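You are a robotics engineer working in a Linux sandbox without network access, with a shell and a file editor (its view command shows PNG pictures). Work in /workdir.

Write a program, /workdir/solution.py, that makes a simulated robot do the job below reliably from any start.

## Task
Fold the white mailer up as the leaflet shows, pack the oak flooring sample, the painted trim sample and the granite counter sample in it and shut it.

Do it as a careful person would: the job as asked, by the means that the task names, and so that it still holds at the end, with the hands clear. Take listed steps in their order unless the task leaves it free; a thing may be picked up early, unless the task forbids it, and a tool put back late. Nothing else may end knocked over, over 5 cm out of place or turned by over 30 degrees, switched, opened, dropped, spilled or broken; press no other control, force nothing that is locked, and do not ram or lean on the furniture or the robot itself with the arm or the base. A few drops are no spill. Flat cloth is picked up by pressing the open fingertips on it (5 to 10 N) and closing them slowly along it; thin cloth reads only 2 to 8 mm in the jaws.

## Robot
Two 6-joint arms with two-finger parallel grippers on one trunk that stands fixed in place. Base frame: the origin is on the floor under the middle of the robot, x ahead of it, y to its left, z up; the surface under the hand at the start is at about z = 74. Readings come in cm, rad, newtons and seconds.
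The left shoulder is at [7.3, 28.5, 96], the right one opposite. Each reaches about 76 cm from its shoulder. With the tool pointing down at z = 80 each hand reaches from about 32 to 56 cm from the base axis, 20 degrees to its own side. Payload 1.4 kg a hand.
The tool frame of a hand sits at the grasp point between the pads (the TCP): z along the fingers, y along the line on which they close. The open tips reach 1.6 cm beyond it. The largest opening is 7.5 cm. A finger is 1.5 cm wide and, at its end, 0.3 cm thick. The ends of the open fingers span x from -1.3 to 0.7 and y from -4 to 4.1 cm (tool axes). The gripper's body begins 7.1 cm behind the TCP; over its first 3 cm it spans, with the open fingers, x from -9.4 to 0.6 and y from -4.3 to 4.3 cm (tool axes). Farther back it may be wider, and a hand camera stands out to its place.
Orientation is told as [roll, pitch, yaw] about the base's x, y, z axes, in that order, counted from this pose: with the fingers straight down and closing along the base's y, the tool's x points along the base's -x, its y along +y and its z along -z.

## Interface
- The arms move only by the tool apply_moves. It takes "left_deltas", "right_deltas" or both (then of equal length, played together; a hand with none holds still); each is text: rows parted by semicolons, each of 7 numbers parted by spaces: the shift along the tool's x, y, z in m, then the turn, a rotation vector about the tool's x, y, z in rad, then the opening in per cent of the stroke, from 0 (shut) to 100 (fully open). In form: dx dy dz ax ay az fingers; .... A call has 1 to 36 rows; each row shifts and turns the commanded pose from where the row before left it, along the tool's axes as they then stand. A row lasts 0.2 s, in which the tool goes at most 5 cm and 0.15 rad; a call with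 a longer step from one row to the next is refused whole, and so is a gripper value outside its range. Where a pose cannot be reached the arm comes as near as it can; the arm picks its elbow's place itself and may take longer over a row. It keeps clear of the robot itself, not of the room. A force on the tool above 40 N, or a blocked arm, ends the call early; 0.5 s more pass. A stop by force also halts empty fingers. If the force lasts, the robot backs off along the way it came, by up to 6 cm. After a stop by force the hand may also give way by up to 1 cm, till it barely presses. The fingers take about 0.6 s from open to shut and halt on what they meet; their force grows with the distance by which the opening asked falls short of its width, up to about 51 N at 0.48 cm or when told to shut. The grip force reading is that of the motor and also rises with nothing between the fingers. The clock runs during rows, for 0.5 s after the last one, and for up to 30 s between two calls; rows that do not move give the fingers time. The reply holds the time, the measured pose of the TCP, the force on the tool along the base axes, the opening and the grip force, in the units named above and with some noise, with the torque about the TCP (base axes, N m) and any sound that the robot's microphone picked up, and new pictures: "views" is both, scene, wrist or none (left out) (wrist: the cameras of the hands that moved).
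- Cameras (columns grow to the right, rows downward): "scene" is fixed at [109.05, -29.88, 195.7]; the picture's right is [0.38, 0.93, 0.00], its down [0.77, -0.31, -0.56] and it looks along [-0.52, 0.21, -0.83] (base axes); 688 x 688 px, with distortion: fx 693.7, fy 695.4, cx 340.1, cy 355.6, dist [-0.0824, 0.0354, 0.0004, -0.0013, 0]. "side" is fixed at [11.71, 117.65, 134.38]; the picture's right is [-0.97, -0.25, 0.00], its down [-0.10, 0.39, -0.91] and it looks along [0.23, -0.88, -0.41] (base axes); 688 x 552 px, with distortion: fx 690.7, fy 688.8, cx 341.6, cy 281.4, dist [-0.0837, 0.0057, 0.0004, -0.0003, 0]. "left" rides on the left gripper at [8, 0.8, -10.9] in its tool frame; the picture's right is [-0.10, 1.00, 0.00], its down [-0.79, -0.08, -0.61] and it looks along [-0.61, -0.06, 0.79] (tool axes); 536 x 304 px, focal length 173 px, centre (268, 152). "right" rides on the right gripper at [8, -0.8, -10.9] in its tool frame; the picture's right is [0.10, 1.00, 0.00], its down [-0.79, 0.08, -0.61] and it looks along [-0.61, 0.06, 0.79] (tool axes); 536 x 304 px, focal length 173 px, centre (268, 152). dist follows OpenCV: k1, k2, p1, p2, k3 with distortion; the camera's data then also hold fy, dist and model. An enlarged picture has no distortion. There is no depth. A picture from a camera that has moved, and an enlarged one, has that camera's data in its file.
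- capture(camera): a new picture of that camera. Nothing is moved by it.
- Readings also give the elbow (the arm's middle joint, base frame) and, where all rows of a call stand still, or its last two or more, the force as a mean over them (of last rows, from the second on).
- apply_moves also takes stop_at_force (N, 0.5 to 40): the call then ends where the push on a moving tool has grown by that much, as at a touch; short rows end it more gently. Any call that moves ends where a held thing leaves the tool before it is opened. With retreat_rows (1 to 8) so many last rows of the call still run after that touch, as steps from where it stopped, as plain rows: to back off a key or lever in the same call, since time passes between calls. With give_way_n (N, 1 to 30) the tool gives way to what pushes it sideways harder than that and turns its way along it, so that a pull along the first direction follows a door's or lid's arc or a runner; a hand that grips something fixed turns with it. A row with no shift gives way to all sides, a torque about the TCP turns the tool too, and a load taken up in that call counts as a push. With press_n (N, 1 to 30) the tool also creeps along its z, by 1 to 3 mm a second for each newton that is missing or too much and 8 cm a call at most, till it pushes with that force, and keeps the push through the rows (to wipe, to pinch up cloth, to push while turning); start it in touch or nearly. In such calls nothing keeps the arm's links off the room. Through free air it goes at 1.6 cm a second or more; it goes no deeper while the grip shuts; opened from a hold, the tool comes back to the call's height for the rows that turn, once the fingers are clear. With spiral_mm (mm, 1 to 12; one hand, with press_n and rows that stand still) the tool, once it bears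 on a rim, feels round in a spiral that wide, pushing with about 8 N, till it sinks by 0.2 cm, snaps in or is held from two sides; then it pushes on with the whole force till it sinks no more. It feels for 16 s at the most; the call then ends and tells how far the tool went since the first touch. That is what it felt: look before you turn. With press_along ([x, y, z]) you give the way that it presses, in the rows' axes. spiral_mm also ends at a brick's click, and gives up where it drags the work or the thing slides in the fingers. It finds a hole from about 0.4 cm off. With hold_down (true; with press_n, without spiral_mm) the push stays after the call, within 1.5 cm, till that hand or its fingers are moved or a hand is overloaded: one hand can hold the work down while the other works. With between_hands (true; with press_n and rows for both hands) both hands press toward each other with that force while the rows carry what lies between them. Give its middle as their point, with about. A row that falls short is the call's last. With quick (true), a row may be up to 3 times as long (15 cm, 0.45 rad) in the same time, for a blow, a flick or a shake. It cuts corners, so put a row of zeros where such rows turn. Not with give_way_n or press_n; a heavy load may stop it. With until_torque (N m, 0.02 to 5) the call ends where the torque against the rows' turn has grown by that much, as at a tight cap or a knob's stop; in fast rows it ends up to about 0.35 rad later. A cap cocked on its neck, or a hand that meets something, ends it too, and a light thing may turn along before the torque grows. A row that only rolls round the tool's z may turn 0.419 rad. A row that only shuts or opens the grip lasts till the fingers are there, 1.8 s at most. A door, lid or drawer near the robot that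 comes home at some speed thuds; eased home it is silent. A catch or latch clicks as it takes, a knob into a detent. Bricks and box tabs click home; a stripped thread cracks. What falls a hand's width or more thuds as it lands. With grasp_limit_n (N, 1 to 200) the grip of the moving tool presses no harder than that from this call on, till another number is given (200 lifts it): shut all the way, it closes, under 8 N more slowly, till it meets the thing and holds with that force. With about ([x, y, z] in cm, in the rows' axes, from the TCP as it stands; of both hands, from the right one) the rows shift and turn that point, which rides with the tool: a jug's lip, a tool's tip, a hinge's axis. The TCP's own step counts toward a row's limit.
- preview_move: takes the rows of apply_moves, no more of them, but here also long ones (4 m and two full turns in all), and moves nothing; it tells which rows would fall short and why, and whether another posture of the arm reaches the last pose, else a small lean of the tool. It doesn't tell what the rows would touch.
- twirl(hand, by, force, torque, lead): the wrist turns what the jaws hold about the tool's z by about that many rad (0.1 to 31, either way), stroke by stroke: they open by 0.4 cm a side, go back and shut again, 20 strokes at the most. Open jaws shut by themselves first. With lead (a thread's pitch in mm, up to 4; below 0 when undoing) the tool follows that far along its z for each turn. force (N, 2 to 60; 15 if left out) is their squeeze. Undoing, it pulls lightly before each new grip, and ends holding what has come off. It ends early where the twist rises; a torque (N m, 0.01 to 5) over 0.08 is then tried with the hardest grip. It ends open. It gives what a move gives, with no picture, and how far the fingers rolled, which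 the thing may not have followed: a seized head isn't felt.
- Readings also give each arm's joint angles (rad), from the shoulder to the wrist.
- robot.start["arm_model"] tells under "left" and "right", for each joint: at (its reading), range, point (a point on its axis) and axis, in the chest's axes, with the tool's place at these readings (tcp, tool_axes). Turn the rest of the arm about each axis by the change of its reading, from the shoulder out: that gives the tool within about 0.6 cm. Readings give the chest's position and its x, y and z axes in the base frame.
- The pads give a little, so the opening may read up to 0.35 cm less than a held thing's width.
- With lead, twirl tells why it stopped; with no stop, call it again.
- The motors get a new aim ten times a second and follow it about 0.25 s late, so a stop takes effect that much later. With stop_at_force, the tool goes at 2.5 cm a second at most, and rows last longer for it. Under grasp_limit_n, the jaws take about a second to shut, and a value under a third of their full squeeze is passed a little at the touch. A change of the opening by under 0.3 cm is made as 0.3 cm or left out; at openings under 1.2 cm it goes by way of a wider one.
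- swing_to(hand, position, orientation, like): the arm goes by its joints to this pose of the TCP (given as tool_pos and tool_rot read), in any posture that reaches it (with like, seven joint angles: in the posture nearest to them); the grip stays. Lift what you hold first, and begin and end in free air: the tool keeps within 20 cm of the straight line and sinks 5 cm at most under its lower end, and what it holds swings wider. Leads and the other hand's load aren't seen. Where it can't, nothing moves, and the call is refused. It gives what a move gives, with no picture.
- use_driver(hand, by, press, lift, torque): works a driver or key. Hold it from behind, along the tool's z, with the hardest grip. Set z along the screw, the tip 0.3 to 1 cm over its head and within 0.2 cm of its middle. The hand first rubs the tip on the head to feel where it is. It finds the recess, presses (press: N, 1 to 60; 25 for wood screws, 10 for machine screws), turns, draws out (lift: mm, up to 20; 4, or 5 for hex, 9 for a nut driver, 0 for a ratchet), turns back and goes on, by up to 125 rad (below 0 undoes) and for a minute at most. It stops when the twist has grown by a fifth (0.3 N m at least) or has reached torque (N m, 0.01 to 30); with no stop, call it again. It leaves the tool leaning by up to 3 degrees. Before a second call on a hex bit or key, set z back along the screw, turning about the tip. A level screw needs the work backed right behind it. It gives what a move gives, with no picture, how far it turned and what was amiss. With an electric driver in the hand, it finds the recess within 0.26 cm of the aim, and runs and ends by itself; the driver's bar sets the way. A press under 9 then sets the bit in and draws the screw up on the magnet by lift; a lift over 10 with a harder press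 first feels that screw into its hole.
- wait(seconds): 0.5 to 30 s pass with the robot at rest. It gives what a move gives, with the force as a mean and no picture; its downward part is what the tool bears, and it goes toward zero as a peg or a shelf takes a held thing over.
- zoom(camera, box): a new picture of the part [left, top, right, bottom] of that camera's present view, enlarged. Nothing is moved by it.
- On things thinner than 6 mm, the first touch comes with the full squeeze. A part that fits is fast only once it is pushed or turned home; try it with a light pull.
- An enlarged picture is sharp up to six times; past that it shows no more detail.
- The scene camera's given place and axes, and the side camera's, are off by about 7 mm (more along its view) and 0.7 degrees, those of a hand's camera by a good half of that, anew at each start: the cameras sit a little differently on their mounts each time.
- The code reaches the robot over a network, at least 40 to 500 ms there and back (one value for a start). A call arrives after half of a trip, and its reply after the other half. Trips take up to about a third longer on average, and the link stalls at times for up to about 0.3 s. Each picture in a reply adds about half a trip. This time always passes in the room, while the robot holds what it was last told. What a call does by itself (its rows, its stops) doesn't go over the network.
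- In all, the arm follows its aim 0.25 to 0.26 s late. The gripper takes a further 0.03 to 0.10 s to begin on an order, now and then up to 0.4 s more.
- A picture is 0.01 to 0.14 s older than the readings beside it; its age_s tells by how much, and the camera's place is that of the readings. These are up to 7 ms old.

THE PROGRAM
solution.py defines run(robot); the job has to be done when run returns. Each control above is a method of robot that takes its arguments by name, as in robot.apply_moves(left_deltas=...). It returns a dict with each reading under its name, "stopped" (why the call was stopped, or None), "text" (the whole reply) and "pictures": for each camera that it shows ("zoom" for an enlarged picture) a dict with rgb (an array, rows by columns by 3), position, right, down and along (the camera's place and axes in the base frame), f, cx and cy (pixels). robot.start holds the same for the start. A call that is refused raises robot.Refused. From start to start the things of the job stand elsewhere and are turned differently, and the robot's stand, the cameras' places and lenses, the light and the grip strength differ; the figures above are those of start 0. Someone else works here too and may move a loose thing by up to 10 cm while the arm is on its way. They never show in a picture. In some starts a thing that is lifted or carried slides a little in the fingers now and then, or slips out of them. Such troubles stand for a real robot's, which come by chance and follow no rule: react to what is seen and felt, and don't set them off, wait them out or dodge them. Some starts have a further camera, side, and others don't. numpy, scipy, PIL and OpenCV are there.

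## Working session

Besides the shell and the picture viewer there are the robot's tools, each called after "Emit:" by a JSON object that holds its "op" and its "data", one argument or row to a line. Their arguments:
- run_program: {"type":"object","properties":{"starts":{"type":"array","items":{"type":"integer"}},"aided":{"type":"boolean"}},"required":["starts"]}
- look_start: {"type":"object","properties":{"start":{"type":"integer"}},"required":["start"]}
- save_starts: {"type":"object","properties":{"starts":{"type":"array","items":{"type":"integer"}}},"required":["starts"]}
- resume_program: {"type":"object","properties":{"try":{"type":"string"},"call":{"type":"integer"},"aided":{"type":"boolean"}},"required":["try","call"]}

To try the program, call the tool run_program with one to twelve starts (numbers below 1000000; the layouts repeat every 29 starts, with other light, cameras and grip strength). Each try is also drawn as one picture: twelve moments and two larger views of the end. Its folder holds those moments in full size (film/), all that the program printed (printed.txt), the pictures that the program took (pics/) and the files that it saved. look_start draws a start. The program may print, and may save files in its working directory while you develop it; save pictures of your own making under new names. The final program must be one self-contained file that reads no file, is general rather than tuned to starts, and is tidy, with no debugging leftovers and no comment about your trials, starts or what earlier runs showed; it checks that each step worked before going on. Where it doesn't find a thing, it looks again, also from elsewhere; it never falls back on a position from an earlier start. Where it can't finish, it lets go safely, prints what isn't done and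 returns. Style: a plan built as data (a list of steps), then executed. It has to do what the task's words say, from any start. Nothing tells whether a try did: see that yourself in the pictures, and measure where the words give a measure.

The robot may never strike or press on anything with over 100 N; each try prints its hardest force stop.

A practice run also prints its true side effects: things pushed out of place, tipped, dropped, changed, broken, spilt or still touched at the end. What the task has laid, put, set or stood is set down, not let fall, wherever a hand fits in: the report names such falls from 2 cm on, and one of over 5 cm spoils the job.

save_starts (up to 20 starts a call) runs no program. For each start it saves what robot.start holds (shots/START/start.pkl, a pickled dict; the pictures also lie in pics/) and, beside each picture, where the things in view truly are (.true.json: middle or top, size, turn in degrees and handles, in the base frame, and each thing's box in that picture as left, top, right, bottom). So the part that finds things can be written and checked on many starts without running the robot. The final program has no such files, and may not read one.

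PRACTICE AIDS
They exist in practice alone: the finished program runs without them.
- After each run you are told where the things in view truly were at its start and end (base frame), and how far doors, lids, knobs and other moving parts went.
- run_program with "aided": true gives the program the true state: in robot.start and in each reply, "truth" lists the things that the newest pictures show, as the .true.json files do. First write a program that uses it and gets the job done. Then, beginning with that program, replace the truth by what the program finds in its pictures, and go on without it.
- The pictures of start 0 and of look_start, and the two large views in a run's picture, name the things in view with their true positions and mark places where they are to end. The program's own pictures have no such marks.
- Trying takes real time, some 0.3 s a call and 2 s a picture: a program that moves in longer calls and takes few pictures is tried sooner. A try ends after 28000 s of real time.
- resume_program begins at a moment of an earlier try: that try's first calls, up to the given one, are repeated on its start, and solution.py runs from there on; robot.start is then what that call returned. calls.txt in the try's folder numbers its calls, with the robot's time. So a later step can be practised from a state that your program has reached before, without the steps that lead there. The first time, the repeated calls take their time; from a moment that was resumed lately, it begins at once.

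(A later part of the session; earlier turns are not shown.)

```bash
cd /workdir/dev; wc -l src/*; cat src/10_model.py src/20_arm.py
```

```text
  124 src/10_model.py
  189 src/20_arm.py
  223 src/25_view.py
  274 src/30_eyes.py
  204 src/40_hands.py
  221 src/45_samples.py
  439 src/50_steps.py
   47 src/60_plan.py
 1721 total
"""Folds the white mailer, packs the three samples in it and shuts it.

Lengths are in cm, forces in N. The mailer's frame has its origin on the table under the middle
of its floor, X toward the lid and Y to the left. Moves are written for the left side and
mirrored for the right one.
"""
import re
from collections import namedtuple

import cv2
import numpy as np
from scipy.spatial.transform import Rotation

X, Y, Z = np.eye(3)
LEFT, RIGHT = 1, -1
SIDES = (LEFT, RIGHT)
NAME = {LEFT: "left", RIGHT: "right"}
TABLE = 74.0
CARD = 0.3


class Trouble(Exception):
    """A step did not come out as it should."""


def require(condition, otherwise):
    if not condition:
        raise Trouble(otherwise)


def sided(side, name):
    """A panel's full name: the side's own where there is one on each side."""
    return name if name in PANELS else NAME[side] + " " + name


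def vec(*parts):
    return np.array(parts, float)


def unit(v):
    return v / np.linalg.norm(v)


def cos(degrees):
    return np.cos(np.radians(degrees))


def sin(degrees):
    return np.sin(np.radians(degrees))


def cross(a, b):
    return np.array([a[1] * b[2] - a[2] * b[1], a[2] * b[0] - a[0] * b[2], a[0] * b[1] - a[1] * b[0]])


def rotation(vector):
    return cv2.Rodrigues(np.asarray(vector, float))[0]


def rotvec(matrix):
    return Rotation.from_matrix(matrix).as_rotvec()


def about(axis, degrees):
    return rotation(np.radians(degrees) * axis)


def wrapped(degrees, period=360):
    return (degrees + period / 2) % period - period / 2


# ---------------------------------------------------------------- the blank

Panel = namedtuple("Panel", "parent hinge axis outline")


def cut_blank():
    """The flat blank's panels, parents first; a positive angle about `axis` folds a panel up."""
    def both_halves(half):
        return half + [(x, -y) for x, y in half[::-1]]

    panels = {
        "floor": (None, (0, 0), Z, both_halves([(-5.4, 9.33), (5.4, 9.33)])),
        "front wall": ("floor", (-5.4, 0), Y,
                       both_halves([(-11.3, 0.4), (-11.7, 0.9), (-12.46, 1.15), (-12.46, 9), (-5.4, 9)])),
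        "back wall": ("floor", (5.4, 0), -Y, both_halves([(5.4, 9), (12.46, 9)])),
        "lid": ("back wall", (12.46, 0), -Y, both_halves([(12.46, 8.2), (22.85, 8.2)])),
        "tuck": ("lid", (22.85, 0), -Y,
                 both_halves([(22.85, 7.65), (27.5, 7.65), (28.45, 7.4), (29.15, 6.7), (29.4, 5.75)])),
    }
    ear = [(5.75, 9), (12.2, 9), (12.15, 11.5), (10.7, 13.85), (6.1, 13.85), (5.75, 13.5)]
    wing = [(12.85, 8.2), (22.3, 8.2), (20.2, 14.25), (17.3, 14.2), (15.5, 13), (14, 11.5), (13, 9.5)]
    inner = [(5.15, 17.11), (4.85, 23.8), (3.7, 23.8), (3.6, 24.15), (2, 24.15), (1.9, 23.8)]
    for side in SIDES:
        own = NAME[side] + " "
        for name, parent, outline in (
                ("front ear", "front wall", [(-x, y) for x, y in ear]),
                ("back ear", "back wall", ear),
                ("outer wall", "floor", [(-5.55, 9.33), (5.55, 9.33), (5.55, 16.43), (-5.55, 16.43)]),
                ("wall top", own + "outer wall", [(-5.2, 16.43), (5.2, 16.43), (5.2, 17.11), (-5.2, 17.11)]),
                ("inner wall", own + "wall top", inner + [(-x, y) for x, y in inner[::-1]]),
                ("wing", "lid", wing)):
            panels[own + name] = (parent, (0, side * outline[0][1]), side * X, [(x, side * y) for x, y in outline])
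    return {name: Panel(parent, vec(*hinge, CARD / 2), axis, np.array([(x, y, CARD / 2) for x, y in outline]))
            for name, (parent, hinge, axis, outline) in panels.items()}


PANELS = cut_blank()
PARTS = list(PANELS)
CREASES = PARTS[1:]
SLOTS = [np.array([(along * x, side * y, CARD / 2) for x, y in ((1.72, 8.33), (4, 8.33), (4, 8.78), (1.72, 8.78))])
         for along in SIDES for side in SIDES]


def panel_frames(place, angles):
    """The turns and shifts that take each panel from the flat blank to the base, given the creases' angles."""
    frames = {"floor": (about(Z, place[2]), vec(*place[:2], TABLE))}
    for name, angle in zip(CREASES, angles):
        panel = PANELS[name]
        turn, (parent_turn, parent_shift) = about(panel.axis, angle), frames[panel.parent]
        frames[name] = (parent_turn @ turn, parent_turn @ (panel.hinge - turn @ panel.hinge) + parent_shift)
    return [np.array(column) for column in zip(*frames.values())]


# ---------------------------------------------------------------- the arms

DOWN = np.diag([-1.0, 1.0, -1.0])
FINGERTIP = vec(0, 0, 1.6)
FULL_GAP = 7.5

Key = namedtuple("Key", "position turn gap push pace lever", defaults=[FINGERTIP])
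Key.__doc__ = "A TCP pose, the jaws' gap, the force to exert, the cm per row on the way and the tool's point that exerts it."


class Arm:
    """Kinematics and joint springs of one arm, and what it was last told."""

    UPPER, FORE, KINK, WRIST, TOOL = 26.4, 25.224, 0.2402, 7.41, vec(4.43, 0, 16.61)
    LOW = vec(-2.58, -1.535, 0.035, -1.535, -1.535, -2.059)
    HIGH = vec(2.58, 2.059, 3.054, 1.535, 1.535, 2.059)
    STIFFNESS = vec(7000, 6900, 6300, 1570, 1280, 1120)
    FRICTION = vec(30, 70, 65, 14, 12, 7)

    def __init__(self, side, reply):
        self.side, self.name, self.base = side, NAME[side], vec(6, 30 * side, 96)
        self.offset = np.zeros(6)
        self.trim = np.zeros(6)
        self.lead = np.zeros(6)
        self.read(reply)
        self.take_over(self.gap)
        if np.linalg.norm(rotvec(self.told[1] @ DOWN)) < 0.04:
            self.told = (self.told[0], DOWN)

    def read(self, reply):
        self.reading = (np.array(reply[self.name + "_tool_pos"], float),
                        Rotation.from_euler("xyz", reply[self.name + "_tool_rot"]).as_matrix() @ DOWN)
        self.joints = self.solve(*self.reading)[0]
        self.gap = reply[self.name + "_gripper_width"]
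        self.force = np.array(reply[self.name + "_force"], float)

    def take_over(self, gap):
        """Goes on from where the arm stands."""
        self.told = self.reading
        self.key = Key(*self.pose(), gap, np.zeros(3), 3)
        self.aim = self.joints + self.offset

    def fall_back(self, before, after, lack):
        """Goes on from a row that ended so many cm short."""
        (position, turn), self.key, self.aim = after
        step = position - before[0][0]
        self.told = (position - step * min(1, lack / (np.linalg.norm(step) + 1e-9)), turn)

    def pose(self):
        return self.chain(self.joints + self.offset)[:2]

    def chain(self, q):
        """The TCP's position and turn, and a point on each joint's axis with that axis."""
        out = vec(np.cos(q[0]), np.sin(q[0]), 0)
        across = vec(-out[1], out[0], 0)

        def ray(angle):
            return np.sin(angle) * out + np.cos(angle) * Z

        shoulder = self.base + 2 * out
        elbow = shoulder + self.UPPER * ray(q[1])
        pitch = elbow + self.FORE * ray(q[1] + q[2] - self.KINK)
        link, yaw_axis = ray(q[1:4].sum()), ray(q[1:4].sum() + np.pi / 2)
        wrist = pitch + self.WRIST * link
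        z = np.cos(q[4]) * link + np.sin(q[4]) * cross(yaw_axis, link)
        x = np.cos(q[5]) * yaw_axis + np.sin(q[5]) * cross(z, yaw_axis)
        turn = np.column_stack([x, cross(z, x), z])
        return (wrist + turn @ self.TOOL, turn, np.array([self.base, shoulder, elbow, pitch, wrist, wrist]),
                np.array([Z, across, across, across, yaw_axis, z]))

    def solve(self, position, turn):
        """The joint angles of a pose, and by how many rad they keep off the nearest limit."""
        wrist, z = position - turn @ self.TOOL - self.base, turn[:, 2]
        swing = np.arctan2(wrist[1], wrist[0])
        out = vec(np.cos(swing), np.sin(swing), 0)
        yaw = -np.arcsin(np.clip(z @ vec(-out[1], out[0], 0), -1, 1))
        dip = np.arctan2(z @ out, z[2]) % (2 * np.pi)
        yaw_axis = np.cos(dip) * out - np.sin(dip) * Z
        roll = np.arctan2(turn[:, 0] @ cross(z, yaw_axis), turn[:, 0] @ yaw_axis)
        far, high = wrist @ out - 2 - self.WRIST * np.sin(dip), wrist[2] - self.WRIST * np.cos(dip)
        span = np.hypot(far, high)
        bend = np.arccos(np.clip((span ** 2 - self.UPPER ** 2 - self.FORE ** 2) / (2 * self.UPPER * self.FORE), -1, 1))
        lift = np.arctan2(far, high) - np.arctan2(self.FORE * np.sin(bend), self.UPPER + self.FORE * np.cos(bend))
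        q = vec(swing, lift, bend + self.KINK, dip - lift - bend - self.KINK, yaw, roll)
        return q, min((q - self.LOW).min(), (self.HIGH - q).min(), (self.UPPER + self.FORE - span) / 10)

    def torques(self, q, key):
        position, turn, points, axes = self.chain(q)
        return np.cross(axes, position + turn @ key.lever - points) @ key.push

    def row(self, key):
        """The row that brings the true hand to the key, allowing for soft joints and their friction."""
        q = self.solve(key.position, key.turn)[0]
        slack = self.FRICTION / self.STIFFNESS
        self.lead = np.clip(self.lead + q - self.aim, -slack, slack)
        order = q - self.offset + self.trim + self.lead + self.torques(q, key) / self.STIFFNESS
        position, turn = self.chain(np.clip(order, self.LOW + 0.01, self.HIGH - 0.01))[:2]
        shift, spin = self.told[1].T @ (position - self.told[0]), rotvec(self.told[1].T @ turn)
        shift, spin = (np.round(v * min(1, most / (np.linalg.norm(v) + 1e-9)), 5)
                       for v, most in ((shift / 100, 0.049), (spin, 0.148)))
        self.told = (self.told[0] + self.told[1] @ shift * 100, self.told[1] @ rotation(spin))
        self.key, self.aim = key, q
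        return " ".join("%.5f" % v for v in (*shift, *spin)) + " %.1f" % min(100, 100 * key.gap / FULL_GAP)

    def between(self, keys):
        """One key for each row on straight lines through the keys."""
        rows, last = [], self.key
        for key in keys:
            spin = rotvec(last.turn.T @ key.turn)
            count = int(max(1, *np.ceil([np.linalg.norm(key.position - last.position) / key.pace - 1e-6,
                                         np.linalg.norm(spin) / 0.13, np.linalg.norm(key.push - last.push) / 6,
                                         abs(key.gap - last.gap) / 2.6])))
            for share in np.arange(1, count + 1) / count:
                position, gap, push = (a + (b - a) * share for a, b in (
                    (last.position, key.position), (last.gap, key.gap), (last.push, key.push)))
                rows.append(key._replace(position=position, turn=last.turn @ rotation(spin * share), gap=gap, push=push))
            last = key
        return rows

    def swing(self, start, end):
        """Keys from one pose to another by the joints."""
        a, b = self.solve(start.position, start.turn)[0], self.solve(end.position, end.turn)[0]
        coarse = [self.chain(q)[:2] for q in np.linspace(a, b, 9)]
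        count = int(1 + 8 * max(max(np.linalg.norm(p - q) / 4.2, np.linalg.norm(rotvec(r.T @ s)) / 0.125)
                                for (p, r), (q, s) in zip(coarse, coarse[1:])))
        return [Key(*self.chain(a + (b - a) * share)[:2], start.gap + (end.gap - start.gap) * share, end.push, 4.5)
                for share in np.arange(1, count + 1) / count]


class Rig:
    """Plays keys on the two arms."""

    def __init__(self, robot):
        self.robot, self.reply, self.clicks = robot, robot.start, 0
        self.arms = {side: Arm(side, robot.start) for side in SIDES}

    def take(self, reply):
        self.reply = reply
        self.clicks += (reply.get("heard") or "").count("click")
        for arm in self.arms.values():
            arm.read(reply)
        return reply

    def move(self, paths, carrying=False, **options):
        """Plays a list of keys on each of the given sides, together.

        Card that gives way in the jaws ends a call like a lost load; unless a load is carried, the move goes on.
        """
        rows = {side: self.arms[side].between(keys) for side, keys in paths.items()}
        count = max(map(len, rows.values()))
        rows = {side: keys + keys[-1:] * (count - len(keys)) for side, keys in rows.items()}
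        for first in range(0, count, 36):
            deltas, trail = {}, {}
            for side, keys in rows.items():
                arm = self.arms[side]
                trail[side], texts = [(arm.told, arm.key, arm.aim)], []
                for key in keys[first:first + 36]:
                    texts.append(arm.row(key))
                    trail[side].append((arm.told, arm.key, arm.aim))
                deltas[NAME[side] + "_deltas"] = ";".join(texts)
            reply = self.take(self.robot.apply_moves(**deltas, **options))
            if reply["stopped"]:
                for side in rows:
                    self.arms[side].take_over(self.arms[side].key.gap)
                given = re.search(r"row (\d+).*held thing left", reply["stopped"])
                if carrying or not given:
                    raise Trouble(reply["stopped"])
                done = min(first + int(given[1]), count - 1)
                for side, keys in rows.items():
                    self.arms[side].key = keys[done]
                return self.move({side: keys[done:] for side, keys in rows.items()}, count == 1, **options)
            short = re.findall(r"(left|right) hand out of reach.*?row (\d+).*?short by ([\d.]+) cm", reply["text"])
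            if short:
                row = min(int(number) for _, number, _ in short)
                for side in rows:
                    lack = sum(float(cm) for name, _, cm in short if name == NAME[side])
                    self.arms[side].fall_back(trail[side][row - 1], trail[side][row], lack)
                raise Trouble("the %s hand fell short" % short[0][0])

    def settle(self, side):
        """In free air, takes up what the arm lacks to its key."""
        arm = self.arms[side]
        if arm.aim[2] > 0.75:
            arm.trim = np.clip(arm.trim + 0.8 * (arm.aim - arm.joints - arm.offset), -0.05, 0.05)

    def wait(self, seconds):
        self.take(self.robot.wait(seconds=seconds))
```

```bash
cd /workdir/dev; cat src/25_view.py src/30_eyes.py
```

```text
# ---------------------------------------------------------------- fitting the blank to pictures

# A state holds the mailer's place, its creases' angles, the errors of each arm's joint readings (degrees)
# and those of the fixed camera's axes (degrees) and place.
PLACE, ANGLES = slice(0, 3), slice(3, 19)
ERRORS = {LEFT: slice(19, 25), RIGHT: slice(25, 31), "scene": slice(31, 37)}
ENTRY = {name: ANGLES.start + number for number, name in enumerate(CREASES)}
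STATE_SIZE = 37


def blank_labels():
    """A map of the flat blank, 20 cells to the cm, that holds each panel's number (255 beside it)."""
    labels = np.full((1200, 1200), 255, np.uint8)
    for number, panel in enumerate(PANELS.values()):
        cv2.fillPoly(labels, [np.int32(np.round(panel.outline[:, :2] * 20 + 600))], number)
    return labels


def label_at(points):
    cells = np.clip(np.round(points[..., :2] * 20 + 600), 0, 1199).astype(int)
    return LABELS[cells[..., 1], cells[..., 0]]


def lineage(name):
    return [] if name is None else [name] + lineage(PANELS[name].parent)


def rim_marks():
    """Points along the panels' rims: place, outward direction, panel and whether they lie on its crease."""
    marks = []
    rims = [(number, panel.outline, 1) for number, panel in enumerate(PANELS.values())] + [(0, slot, -1) for slot in SLOTS]
    for number, outline, sense in rims:
        sense *= np.sign(cv2.contourArea(np.float32(outline[:, :2]), True))
        for start, end in zip(outline, np.roll(outline, -1, 0)):
            out, count = sense * cross(unit(end - start), Z), max(1, round(np.linalg.norm(end - start) / 0.7))
            for point in start + np.outer((np.arange(count) + 0.5) / count, end - start):
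                beside = label_at(point + 0.12 * out)
                if beside in (255, number) or PARTS[beside] == PANELS[PARTS[number]].parent:
                    marks.append((point, out, number, beside < number))
    return [np.array(column) for column in zip(*marks)]


LABELS = blank_labels()
MARK_POINT, MARK_OUT, MARK_PANEL, MARK_CREASE = rim_marks()
MOVED_BY = np.array([[True] * 3 + [crease in lineage(name) for crease in CREASES] for name in PARTS])
HINGES, HINGE_AXES = (np.array([getattr(panel, part) for panel in PANELS.values()]) for part in ("hinge", "axis"))


def apply(turns, vectors):
    return np.einsum("nij,nj->ni", turns, vectors)


def screws(points, axes):
    """The spin and the shift of the origin for one degree about each axis through its point."""
    return np.radians(np.hstack([axes, np.cross(points, axes)]))


def corners(*spans):
    return np.array(np.meshgrid(*spans)).reshape(3, -1).T


def arm_solids(arm, joints):
    """Clouds of points whose hulls cover an arm."""
    position, turn, points, _ = arm.chain(joints)
    finger = np.vstack([corners((-0.6, 0.55), (0, 0.3), 1.6), corners((-9.4, 0.6), (0, 2.1), -4.5)]) + arm.gap / 2 * Y
    hand = [finger, finger * (1, -1, 1), corners((-9.4, 0.6), (-4.3, 4.3), (-7.8, -4.5)),
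            corners((-9.4, -1.5), (-3, 3), (-20, -7.8)), corners((-2, 9), (-0.9, 0.9), (-12.7, -11.7)),
            corners((7.3, 10.2), (-2, 2), (-13.2, -10.3))]
    links = [np.vstack([end + corners(*[(-3.2, 3.2)] * 3) for end in ends]) for ends in zip(points[:4], points[1:])]
    return [position + part @ turn.T for part in hand], links


CELL = 0.5
GRID = np.dstack([*np.meshgrid(np.arange(0, 100, CELL), np.arange(-75, 75, CELL), indexing="ij"), np.full((200, 300), TABLE)])
Sight = namedtuple("Sight", "marks pixels normals steps slopes")
Sight.__doc__ = "The marks in view: their pixels, the edges' normals, the pixels in a step and the steps per unit of the state."


class View:
    """An undistorted picture and its camera, whose place is corrected by one part of the state."""

    def __init__(self, picture, position, axes, part, errors):
        self.rgb, self.f, self.centre = picture["rgb"], picture["f"], vec(picture["cx"], picture["cy"])
        self.position, self.axes, self.part, self.errors = position, axes, part, errors
        red, green, blue = cv2.split(np.log(cv2.GaussianBlur(np.float32(self.rgb), (0, 0), 0.7) + 12))
        self.features = np.dstack([blue - red, blue])
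        self.colours = np.dstack([blue - red, green - 0.6 * red - 0.4 * blue, green])
        self.clear = np.ones(self.rgb.shape[:2], np.float32)

    def camera(self, state):
        spin, shift = np.split(state[self.part] @ self.errors, 2)
        return self.position + cross(spin, self.position) + shift, rotation(spin) @ self.axes

    def project(self, points, state):
        """The points' pixels and depths."""
        position, axes = self.camera(state)
        local = (points - position) @ axes
        return local[..., :2] / np.maximum(local[..., 2:], 0.5) * self.f + self.centre, local[..., 2]

    def hide(self, solids, state, margin):
        """Leaves out the parts of the picture that the solids cover."""
        for solid in solids:
            pixels, depths = self.project(solid, state)
            if depths.max() > 1:
                hull = cv2.convexHull(np.int32(pixels))
                cv2.fillConvexPoly(self.clear, hull, 0)
                cv2.polylines(self.clear, [hull], True, 0, int(min(40, 3 + 2 * margin * self.f / np.abs(depths).mean())))

    def sample(self, image, pixels):
        """The image's values at a table of pixels; zero beside it."""
        if not pixels.size:
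            return np.zeros(pixels.shape[:2] + image.shape[2:])
        return cv2.remap(image, np.float32(pixels), None, cv2.INTER_LINEAR)

    def table(self, state, height):
        """The table's cells at a height: their blueness, greenness and brightness beside the wood's, and their weights."""
        pixels, depths = self.project(GRID + height * Z, state)
        colours, shown = self.sample(self.colours, pixels), (self.sample(self.clear, pixels) > 0.99) & (depths > 3)
        near = colours[shown & (np.abs(GRID[..., 0] - 42) < 20) & (np.abs(GRID[..., 1]) < 55)]
        if len(near) < 200:
            return colours, np.zeros(shown.shape)
        near = near[near[:, 2] > np.median(near[:, 2]) - 0.5]
        wood = np.median(near[near[:, 0] < np.percentile(near[:, 0], 25) + 0.15], 0)
        distances = np.linalg.norm(GRID - self.position, axis=2)
        return colours - wood, shown * np.minimum(8, self.f / distances * (self.position[2] - TABLE) / distances)

    def sight(self, state, chosen):
        """Works out where the chosen marks should show, on the card's face toward the camera."""
        turns, shifts = panel_frames(state[PLACE], state[ANGLES])
        position, axes = self.camera(state)
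        bends = np.r_[0, state[ANGLES]][MARK_PANEL] * MARK_CREASE
        marks = np.flatnonzero(chosen & (~MARK_CREASE | (np.abs(bends) > 25)))
        panels, eyes = MARK_PANEL[marks], np.einsum("nji,nj->ni", turns, position - shifts)
        face = np.sign(eyes[panels, 2:] - CARD / 2) * CARD / 2
        flat = MARK_POINT[marks] + face * (Z - MARK_OUT[marks] * np.clip(bends[marks, None] / 90, -1, 1))
        points, outs = apply(turns[panels], flat) + shifts[panels], apply(turns[panels], MARK_OUT[marks])
        pixels, depths = self.project(points, state)

        local = np.einsum("nji,nmj->nmi", turns, points - shifts[:, None])
        drop = eyes[:, None, 2] - local[..., 2]
        share = (eyes[:, None, 2] - CARD / 2) / np.where(drop == 0, 1e-9, drop)
        pierced = label_at(eyes[:, None] + share[..., None] * (local - eyes[:, None])) == np.arange(len(PARTS))[:, None]
        covered = (pierced & (share > 0) & ((1 - share) * depths > 0.4)).any(0)

        across = np.cross(points - position, np.cross(turns[panels, :, 2], outs))
        across *= np.sign(np.sum(across * outs, 1, keepdims=True))
        length = np.linalg.norm(across @ axes[:, :2], axis=1, keepdims=True) + 1e-9
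        steps = np.maximum(1, 0.09 * self.f / np.maximum(depths, 1))
        pull = across / length * (self.f / np.maximum(depths, 1) / steps)[:, None]
        wrench = np.hstack([np.cross(points, pull), pull])
        motions = screws(apply(turns, HINGES) + shifts, apply(turns, HINGE_AXES))
        slopes = np.zeros((len(marks), STATE_SIZE))
        slopes[:, :ANGLES.stop] = np.hstack([pull[:, :2], wrench @ motions.T]) * MOVED_BY[panels]
        slopes[:, self.part] = -wrench @ self.errors.T
        shown = ~covered & (depths > 2) & (length[:, 0] > 0.25 * depths) & (self.sample(self.clear, pixels[None])[0] > 0.99)
        return Sight(*(part[shown] for part in (marks, pixels, across @ axes[:, :2] / length, steps, slopes)))

    def edges(self, sight, span):
        """How much each step along the marks' normals, out to the span, looks like the card's rim (0 to 1)."""
        normals = (sight.normals * sight.steps[:, None])[:, None]
        line = sight.pixels[:, None] + np.arange(-span - 1, span + 2)[:, None] * normals
        one, two = (self.sample(self.features, line + way * normals[..., ::-1] * (1, -1)) for way in (1.5, -1.5))
        drop, skew = (one + two)[:, :-2] / 2 - (one + two)[:, 2:] / 2, np.abs(one - two)[:, 1:-1]
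        rise = np.where(MARK_CREASE[sight.marks, None, None], (0.7, 1), (0, 0.5))
        strength = np.maximum(0, np.maximum(drop, -rise * drop) - 0.8 * skew) @ (1.5, 1)
        clear = self.sample(self.clear, line) > 0.99
        return np.tanh(strength / 0.4) * (clear[:, :-2] & clear[:, 2:])


def peaks(edges):
    """The steps of each row's strongest edges, and their strengths."""
    before, here, after = edges[:, :-2], edges[:, 1:-1], edges[:, 2:]
    strengths = here * ((here > before) & (here >= after))
    steps = np.arange(here.shape[1]) - here.shape[1] // 2 + (after - before) / np.maximum(1e-3, 4 * here - 2 * (before + after))
    best = np.argsort(-strengths, axis=1)[:, :5]
    return np.take_along_axis(steps, best, 1), np.take_along_axis(strengths, best, 1)


CLUTTER, TRUST = 0.12, 0.3
DICE = np.random.default_rng(0).normal(size=(40, STATE_SIZE)) * np.linspace(0, 1.6, 40)[:, None]


def refine(views, state, mean, covariance, chosen, tries=1):
    """Moves the state to where the marks best meet the pictures' edges; gives it with its new covariance.

    With several tries, starts scattered like the covariance are each drawn to edges ever nearer, and the best one wins.
    """
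    sights = [view.sight(state, chosen) for view in views]
    found = [peaks(view.edges(sight, 36 if tries > 1 else 10)) for view, sight in zip(views, sights)]
    slopes, steps, strengths = (np.vstack(part) for part in ([sight.slopes for sight in sights], *zip(*found)))
    prior, spread = np.linalg.inv(covariance), np.sum(slopes @ covariance * slopes, 1)
    shifts = DICE[:tries] @ np.linalg.cholesky(covariance).T
    for haze in (0.2, 0.1, 0.04, 0.015, 0.005, 0, 0) if tries > 1 else (0.01, 0, 0):
        blur = 1.2 + np.minimum(haze * spread, 60)
        misses = steps - (shifts @ slopes.T)[..., None]
        fits = strengths * np.exp(-misses ** 2 / (2 * blur[:, None]))
        weights = TRUST * fits / ((CLUTTER + fits.sum(2)) * blur)[..., None]
        information = prior + (slopes.T * weights.sum(2)[:, None]) @ slopes
        wanted = np.sum(weights * steps, 2) @ slopes + prior @ (mean - state)
        shifts = np.linalg.solve(information, wanted[..., None])[..., 0]
    strays = state + shifts - mean
    best = np.argmax(TRUST * np.log(CLUTTER + fits.sum(2)).sum(1) - np.sum(strays @ prior * strays, 1) / 2)
    return state + shifts[best], np.linalg.inv(information[best])


def support(views, state, chosen):
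    """The chosen marks in view, and how well each is met by an edge (0 to 1)."""
    sights = [view.sight(state, chosen) for view in views]
    return (np.concatenate([sight.marks for sight in sights]),
            np.concatenate([(view.edges(sight, 2) * (0.5, 0.9, 1, 0.9, 0.5)).max(1) for view, sight in zip(views, sights)]))


def merit(met):
    return TRUST * np.log((CLUTTER + met) / 0.3).sum()


def scan(views, state, crease, spread, chosen):
    """The state with one crease at the angle that the pictures bear out best; a wall's top shares the inner wall's bend."""
    way = np.mean([np.eye(STATE_SIZE)[ENTRY[name]] for name in (crease, crease.replace("inner wall", "wall top"))], 0)
    return state + way * max(np.arange(-3.2 * spread, 3.2 * spread, 3.5),
                             key=lambda change: merit(support(views, state + change * way, chosen)[1]) - (change / spread) ** 2 / 2)


# ---------------------------------------------------------------- finding things on the table

Sample = namedtuple("Sample", "length width colour")
THICKNESS = 1.6
SAMPLES = {"oak flooring sample": Sample(10, 5.4, "oak"), "painted trim sample": Sample(9, 5.4, "sage"),
           "granite counter sample": Sample(7.6, 5, "grey")}
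COLOURS = {"wood": ((0, 0, 0), (0.11, 0.03, 0.5)), "grey": ((0.42, 0, 0), (0.14, 0.045, 0.6)),
           "oak": ((-0.08, -0.075, -0.5), (0.25, 0.03, 0.4)), "sage": ((0.47, 0.12, 0), (0.14, 0.05, 0.5))}


def likeness(colours, kind):
    mean, spread = COLOURS[kind]
    return np.exp(-np.sum(((colours - mean) / spread) ** 2, 2) / 2)


def placed(points, place):
    return np.asarray(points)[..., :2] @ about(Z, place[2])[:2, :2].T + place[:2]


def sample_outline(name):
    return vec((1, 1), (-1, 1), (-1, -1), (1, -1)) * SAMPLES[name][:2] / 2


def footprint(outlines, margin=0.0, origin=GRID[0, 0, :2], shape=GRID.shape[:2]):
    """The table's cells that the outlines, grown by the margin, cover."""
    cells = np.zeros(shape, np.uint8)
    for outline in outlines:
        cv2.fillPoly(cells, [np.int32(np.round((outline[:, 1::-1] - origin[::-1]) / CELL * 16))], 1, shift=4)
    return cv2.distanceTransform(1 - cells, cv2.DIST_L2, 5) * CELL <= margin


def matches(evidence, outlines):
    """For each cell: how well a patch of these outlines round it, with a clear rim, agrees with the evidence (-1 to 1)."""
    half = int(min(45, np.abs(np.vstack(outlines)).max()) / CELL) + 6
    body, grown = (footprint(outlines, margin, vec(-half, -half) * CELL, (2 * half + 1,) * 2) for margin in (0, 2))
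    rim = grown & ~body
    return cv2.filter2D(np.float32(evidence), -1, np.float32(body / body.sum() - rim / rim.sum()) / 2, borderType=cv2.BORDER_CONSTANT)


def best_place(scores, turns, near, radius):
    """The place and score of the peak in the maps, one for each turn, within a radius of a point."""
    scores = np.array(scores) * (np.linalg.norm(GRID[..., :2] - near[:2], axis=2) < radius)
    top = np.unravel_index(scores.argmax(), scores.shape)
    close = np.argwhere(scores >= scores[top] - 0.025)
    close = close[np.abs(close[:, 1:] - top[1:]).max(1) < 4]
    turn = turns[top[0]] + wrapped(turns[close[:, 0]] - turns[top[0]], 180).mean()
    return vec(*GRID[close[:, 1], close[:, 2], :2].mean(0), turn), scores[top]


def shadow(state, camera):
    """The panels' outlines as a camera sees them against the table, from the mailer's place."""
    outlines = [panel.outline @ turn.T + shift for panel, turn, shift in zip(PANELS.values(), *panel_frames(state[PLACE], state[ANGLES]))]
    return [(camera + (points - camera) * (camera[2] - TABLE) / np.maximum(2, camera[2] - points[:, 2:]))[:, :2] - state[:2]
            for points in outlines]


def camera_axes(picture):
    return Rotation.from_matrix(np.column_stack([picture[axis] for axis in ("right", "down", "along")])).as_matrix()


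def mount_error(picture, position, axes, gap):
    """How far a hand's camera sits off its given place in the tool's axes, by the open fingertips; None if they don't show."""
    centre, equations = vec(picture["cx"], picture["cy"]), []
    for finger in SIDES:
        tip = (vec(0.55, finger * (gap / 2 + 0.17), 1.6) - position) @ axes
        left, top = np.round(tip[:2] / tip[2] * picture["f"] + centre).astype(int) - 14
        patch = cv2.resize(np.float32(picture["rgb"][top:top + 29, left:left + 29, 0]), None, fx=4, fy=4, interpolation=cv2.INTER_CUBIC)
        dark, light = np.percentile(patch, (4, 70))
        blobs = cv2.connectedComponents(np.uint8(patch < (dark + light) / 2))[1]
        rows, columns = np.nonzero(blobs == np.bincount(blobs[-1], blobs[-1] > 0).argmax())
        if light < 2 * dark or rows.min() == 0:
            return None
        u, v = (vec(columns[rows < rows.min() + 6].mean(), rows.min() + 4) / 4 - 0.375 + (left, top) - centre) / picture["f"]
        equations += [(1, 0, -u, tip[0] - u * tip[2]), (0, 1, -v, tip[1] - v * tip[2])]
    error, misfit = np.linalg.lstsq(np.array(equations)[:, :3], np.array(equations)[:, 3], rcond=None)[:2]
    return axes @ error if misfit[0] < 0.02 else None


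Fit = namedtuple("Fit", "merit share state covariance doubts")
Fit.__doc__ = "A fit's merit, the share of the cut edges that it meets, its result and the creases whose panels it misses."


class Eyes:
    """Keeps track of the mailer, the samples, the free table and the errors of the arms' readings."""

    JOINT_ERROR = vec(0.5, 0.5, 0.6, 1.2, 1.1, 1.6)
    DRIFT = np.r_[1.2, 1.2, 4, np.full(len(CREASES), 2), np.tile(0.4 * JOINT_ERROR, 2), np.full(6, 0.02)]

    def __init__(self, rig):
        self.rig, self.views, self.tables, self.samples = rig, [], [], {}
        self.state = np.r_[38, np.zeros(STATE_SIZE - 1)]
        self.covariance = np.diag(np.r_[self.DRIFT[PLACE], np.ones(len(CREASES)), np.tile(self.JOINT_ERROR, 2), [0.7] * 5, 1.5] ** 2)
        self.scene = rig.robot.start["pictures"]["scene"]
        self.mounts, self.mount_errors = {}, {side: [] for side in SIDES}
        for side, arm in rig.arms.items():
            picture, (position, turn) = rig.robot.start["pictures"][arm.name], arm.reading
            self.mounts[side] = (picture["position"] - position) @ turn, turn.T @ camera_axes(picture)
            self.hand_view(side, picture)

    @property
    def place(self):
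        return self.state[PLACE].copy()

    def angle(self, crease, side=None):
        return self.state[ENTRY[sided(side, crease)]]

    def rolled(self, side):
        return sum(self.angle(crease, side) for crease in ("outer wall", "wall top", "inner wall")) > 200

    def inner_rise(self, side):
        """How steeply an inner wall's edge stands off the flat side's last crease."""
        turn, shift = (frames[PARTS.index(sided(side, "inner wall"))] for frames in panel_frames(np.zeros(3), self.state[ANGLES]))
        _, y, z = turn @ vec(0, side * 23.8, 0) + shift
        return np.degrees(np.arctan2(z - TABLE, side * y - 16.9))

    def rims(self):
        """Points along all the mailer's edges."""
        turns, shifts = panel_frames(self.place, self.state[ANGLES])
        return apply(turns[MARK_PANEL], MARK_POINT) + shifts[MARK_PANEL]

    def hand_view(self, side, picture):
        arm, (position, axes), errors = self.rig.arms[side], self.mounts[side], self.mount_errors[side]
        error = mount_error(picture, position, axes, arm.gap) if arm.gap > 7 else None
        errors += [] if error is None else [error]
        shift = camera_axes(picture) @ axes.T @ np.median(errors or [np.zeros(3)], 0)
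        return View(picture, picture["position"] + shift, camera_axes(picture), ERRORS[side], screws(*arm.chain(arm.joints)[2:]))

    def scene_view(self, middle, radius):
        """The fixed camera's view of a ball."""
        scene, axes = self.scene, camera_axes(self.scene)
        local = (middle - scene["position"]) @ axes
        box = np.r_[local[:2] - radius, local[:2] + radius] / local[2] * scene["f"] + (scene["cx"], scene["cy"]) * 2
        box = np.clip(box, (0, 0, 60, 60), np.tile(scene["rgb"].shape[1::-1], 2) - (60, 60, 0, 0))
        picture = self.rig.robot.zoom(camera="scene", box=[int(edge) for edge in box])["pictures"]["zoom"]
        errors = np.vstack([screws(np.tile(scene["position"], (3, 1)), axes.T), np.hstack([np.zeros((3, 3)), axes.T])])
        return View(picture, scene["position"], axes, ERRORS["scene"], errors)

    def shoot(self, middle, radius):
        self.views = [self.hand_view(side, self.rig.robot.capture(camera=NAME[side])["pictures"][NAME[side]]) for side in SIDES]
        self.views.append(self.scene_view(middle, radius))
        self.hide_arms()

    def hide_arms(self):
        for side, arm in self.rig.arms.items():
            hand, links = arm_solids(arm, arm.joints + np.radians(self.state[ERRORS[side]]))
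            for view in self.views:
                if view.part == ERRORS[side]:
                    view.hide(hand[:4], self.state, 0.3)
                else:
                    view.hide(hand + links, self.state, 0.8)

    def outside(self):
        """The marks that no rolled side has swallowed."""
        return ~np.isin(MARK_PANEL, [PARTS.index(sided(side, name)) for side in SIDES if self.rolled(side)
                                     for name in ("front ear", "back ear", "inner wall")])

    def fit(self, mean, covariance, singly=False):
        """Fits the steady panels to the views, all at once or singly, then tries the loose creases' angles, then fits all."""
        def steady(creases):
            return self.outside() & ~MOVED_BY[:, [ENTRY[crease] for crease in creases]].any(1)[MARK_PANEL]

        spreads = np.sqrt(np.diag(covariance))
        loose = [crease for crease in CREASES if spreads[ENTRY[crease]] > 12 and "top" not in crease]
        state, narrowed = mean, covariance
        for views in [[view] for view in self.views[::-1]] if singly else [self.views]:
            state, narrowed = refine(views, state, state, narrowed, steady(loose), len(DICE))
        state = refine(self.views, state, mean, covariance, steady(loose))[0]
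        for number, crease in enumerate(loose):
            chosen = steady(loose[number + 1:]) & MOVED_BY[MARK_PANEL, ENTRY[crease]]
            state = scan(self.views, state, crease, spreads[ENTRY[crease]], chosen)
        for _ in range(3):
            state, narrowed = refine(self.views, state, mean, covariance, self.outside())
        marks, met = support(self.views, state, self.outside())
        cut = ~MARK_CREASE[marks]
        seen, missed = (np.bincount(MARK_PANEL[marks], weights, len(PARTS)) for weights in (cut, cut & (met < 0.2)))
        return Fit(merit(met), 1 - (missed.sum() + 10) / (seen.sum() + 10), state, narrowed, (missed > 0.5 * seen + 4)[1:])

    def search(self, radius, turns):
        """The mailer's place by its white patch on the table, in the views from well above it."""
        turns, scores = np.arange(-turns, turns + 1, 5), 0
        height = self.rims()[:, 2].max() - TABLE
        for view in self.views:
            if view.position[2] - TABLE > min(45, 15 + 2 * height):
                colours, weights = view.table(self.state, CARD)
                evidence = (likeness(colours, "grey") - likeness(colours, "wood")) * (weights > 0.5)
                scores += np.array([matches(evidence, shadow(self.state + turn * np.eye(STATE_SIZE)[2], view.position)) for turn in turns])
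        return best_place(scores, self.place[2] + turns, self.place, radius)[0]

    def expect(self, crease, angle, spread):
        """Notes that a crease has been worked: about where it should stand, give or take the spread."""
        entry = ENTRY[crease]
        self.covariance[entry] = self.covariance[:, entry] = 0
        self.state[entry], self.covariance[entry, entry] = angle, spread ** 2

    def expect_at(self, place):
        """Notes where the mailer should have got to; the further it has gone, the less sure that is."""
        self.covariance[PLACE, PLACE] += np.diag(((place - self.place) / 4) ** 2)
        self.state[PLACE] = place

    def update(self, radius, turns):
        """Fits the mailer to the views, near its last place or else anywhere within the radius; tells whether it shows."""
        def best(*fits):
            return max(fits, key=lambda fit: fit.merit)

        def at(place):
            return np.r_[place, self.state[PLACE.stop:]]

        covariance = self.covariance + np.diag(self.DRIFT ** 2)
        fit = best(self.fit(self.state, covariance), self.fit(self.state, covariance, True))
        if fit.share < 0.75:
            places = [self.search(radius, turns), fit.state[PLACE], *(self.place + vec((3, 0, 0), (-3, 0, 0), (0, 3, 0), (0, -3, 0)))]
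            fit = best(fit, *(self.fit(at(place), covariance, True) for place in places))
        if fit.doubts.any():
            covariance[ANGLES, ANGLES] += np.diag(fit.doubts * 22 ** 2)
            again = self.fit(at(fit.state[PLACE]), covariance)
            fit = best(fit, again._replace(merit=again.merit - 3))
        return self.accept(fit)

    def accept(self, fit):
        if fit.share > 0.55:
            self.state, self.covariance = fit.state, fit.covariance
            for side, arm in self.rig.arms.items():
                arm.offset = np.radians(self.state[ERRORS[side]])
        return fit.share > 0.55

    def look(self, sample=None):
        """Looks at the mailer, and at the table round a sample as well."""
        middle, radius = vec(*placed((5, 0), self.place), TABLE + 5), 30
        if sample:
            beyond = vec(*self.samples[sample][:2], TABLE) - middle
            more = max(0, np.linalg.norm(beyond) + 14 - radius) / 2
            middle, radius = middle + more * unit(beyond), radius + more
        self.shoot(middle, radius)
        return self.update(15, 30)

    def survey(self):
        """Looks over the whole table, and keeps the views for finding things on it."""
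        self.shoot(vec(45, 0, TABLE), 65)
        seen = self.update(100, 180)
        self.tables += [(view, self.state.copy()) for view in self.views]
        return seen

    def outline(self, name):
        return placed(sample_outline(name), self.samples[name])

    def find(self, name, tables, near, radius):
        """Notes a sample's place on the table beside the mailer, if the views show it within the radius."""
        total = weight = 0
        for view, state in tables:
            colours, weights = view.table(state, 0.65 * THICKNESS)
            own, wood = likeness(colours, SAMPLES[name].colour), likeness(colours, "wood")
            taken = footprint([outline + state[:2] for outline in shadow(state, view.position)]) & (likeness(colours, "grey") > own / 2)
            for other in self.samples.keys() - {name}:
                taken |= footprint([self.outline(other)], 1) & (likeness(colours, SAMPLES[other].colour) > own / 2)
            total, weight = total + weights ** 2 * np.where(taken, -1, (own - wood) / (own + wood + 0.1)), weight + weights ** 2
        turns = np.arange(0, 180, 5)
        scores = [matches(total / (weight + 0.2), [placed(sample_outline(name), (0, 0, turn))]) for turn in turns]
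        place, score = best_place(scores, turns, near, radius)
        if score > 0.4:
            self.samples[name] = place
        return score > 0.4

    def find_again(self, name):
        return self.find(name, [(view, self.state) for view in self.views], self.samples[name], 13)

    def free_table(self):
        """The cells where some view shows bare wood, the mailer or a sample."""
        free = footprint([placed(panel.outline, self.place) for panel in PANELS.values()] + list(map(self.outline, self.samples)), 2)
        for view, state in self.tables:
            colours, weights = view.table(state, 0)
            free |= (likeness(colours, "wood") > 0.4) & (weights > 0.7)
        return cv2.medianBlur(np.uint8(free), 7) > 0
```

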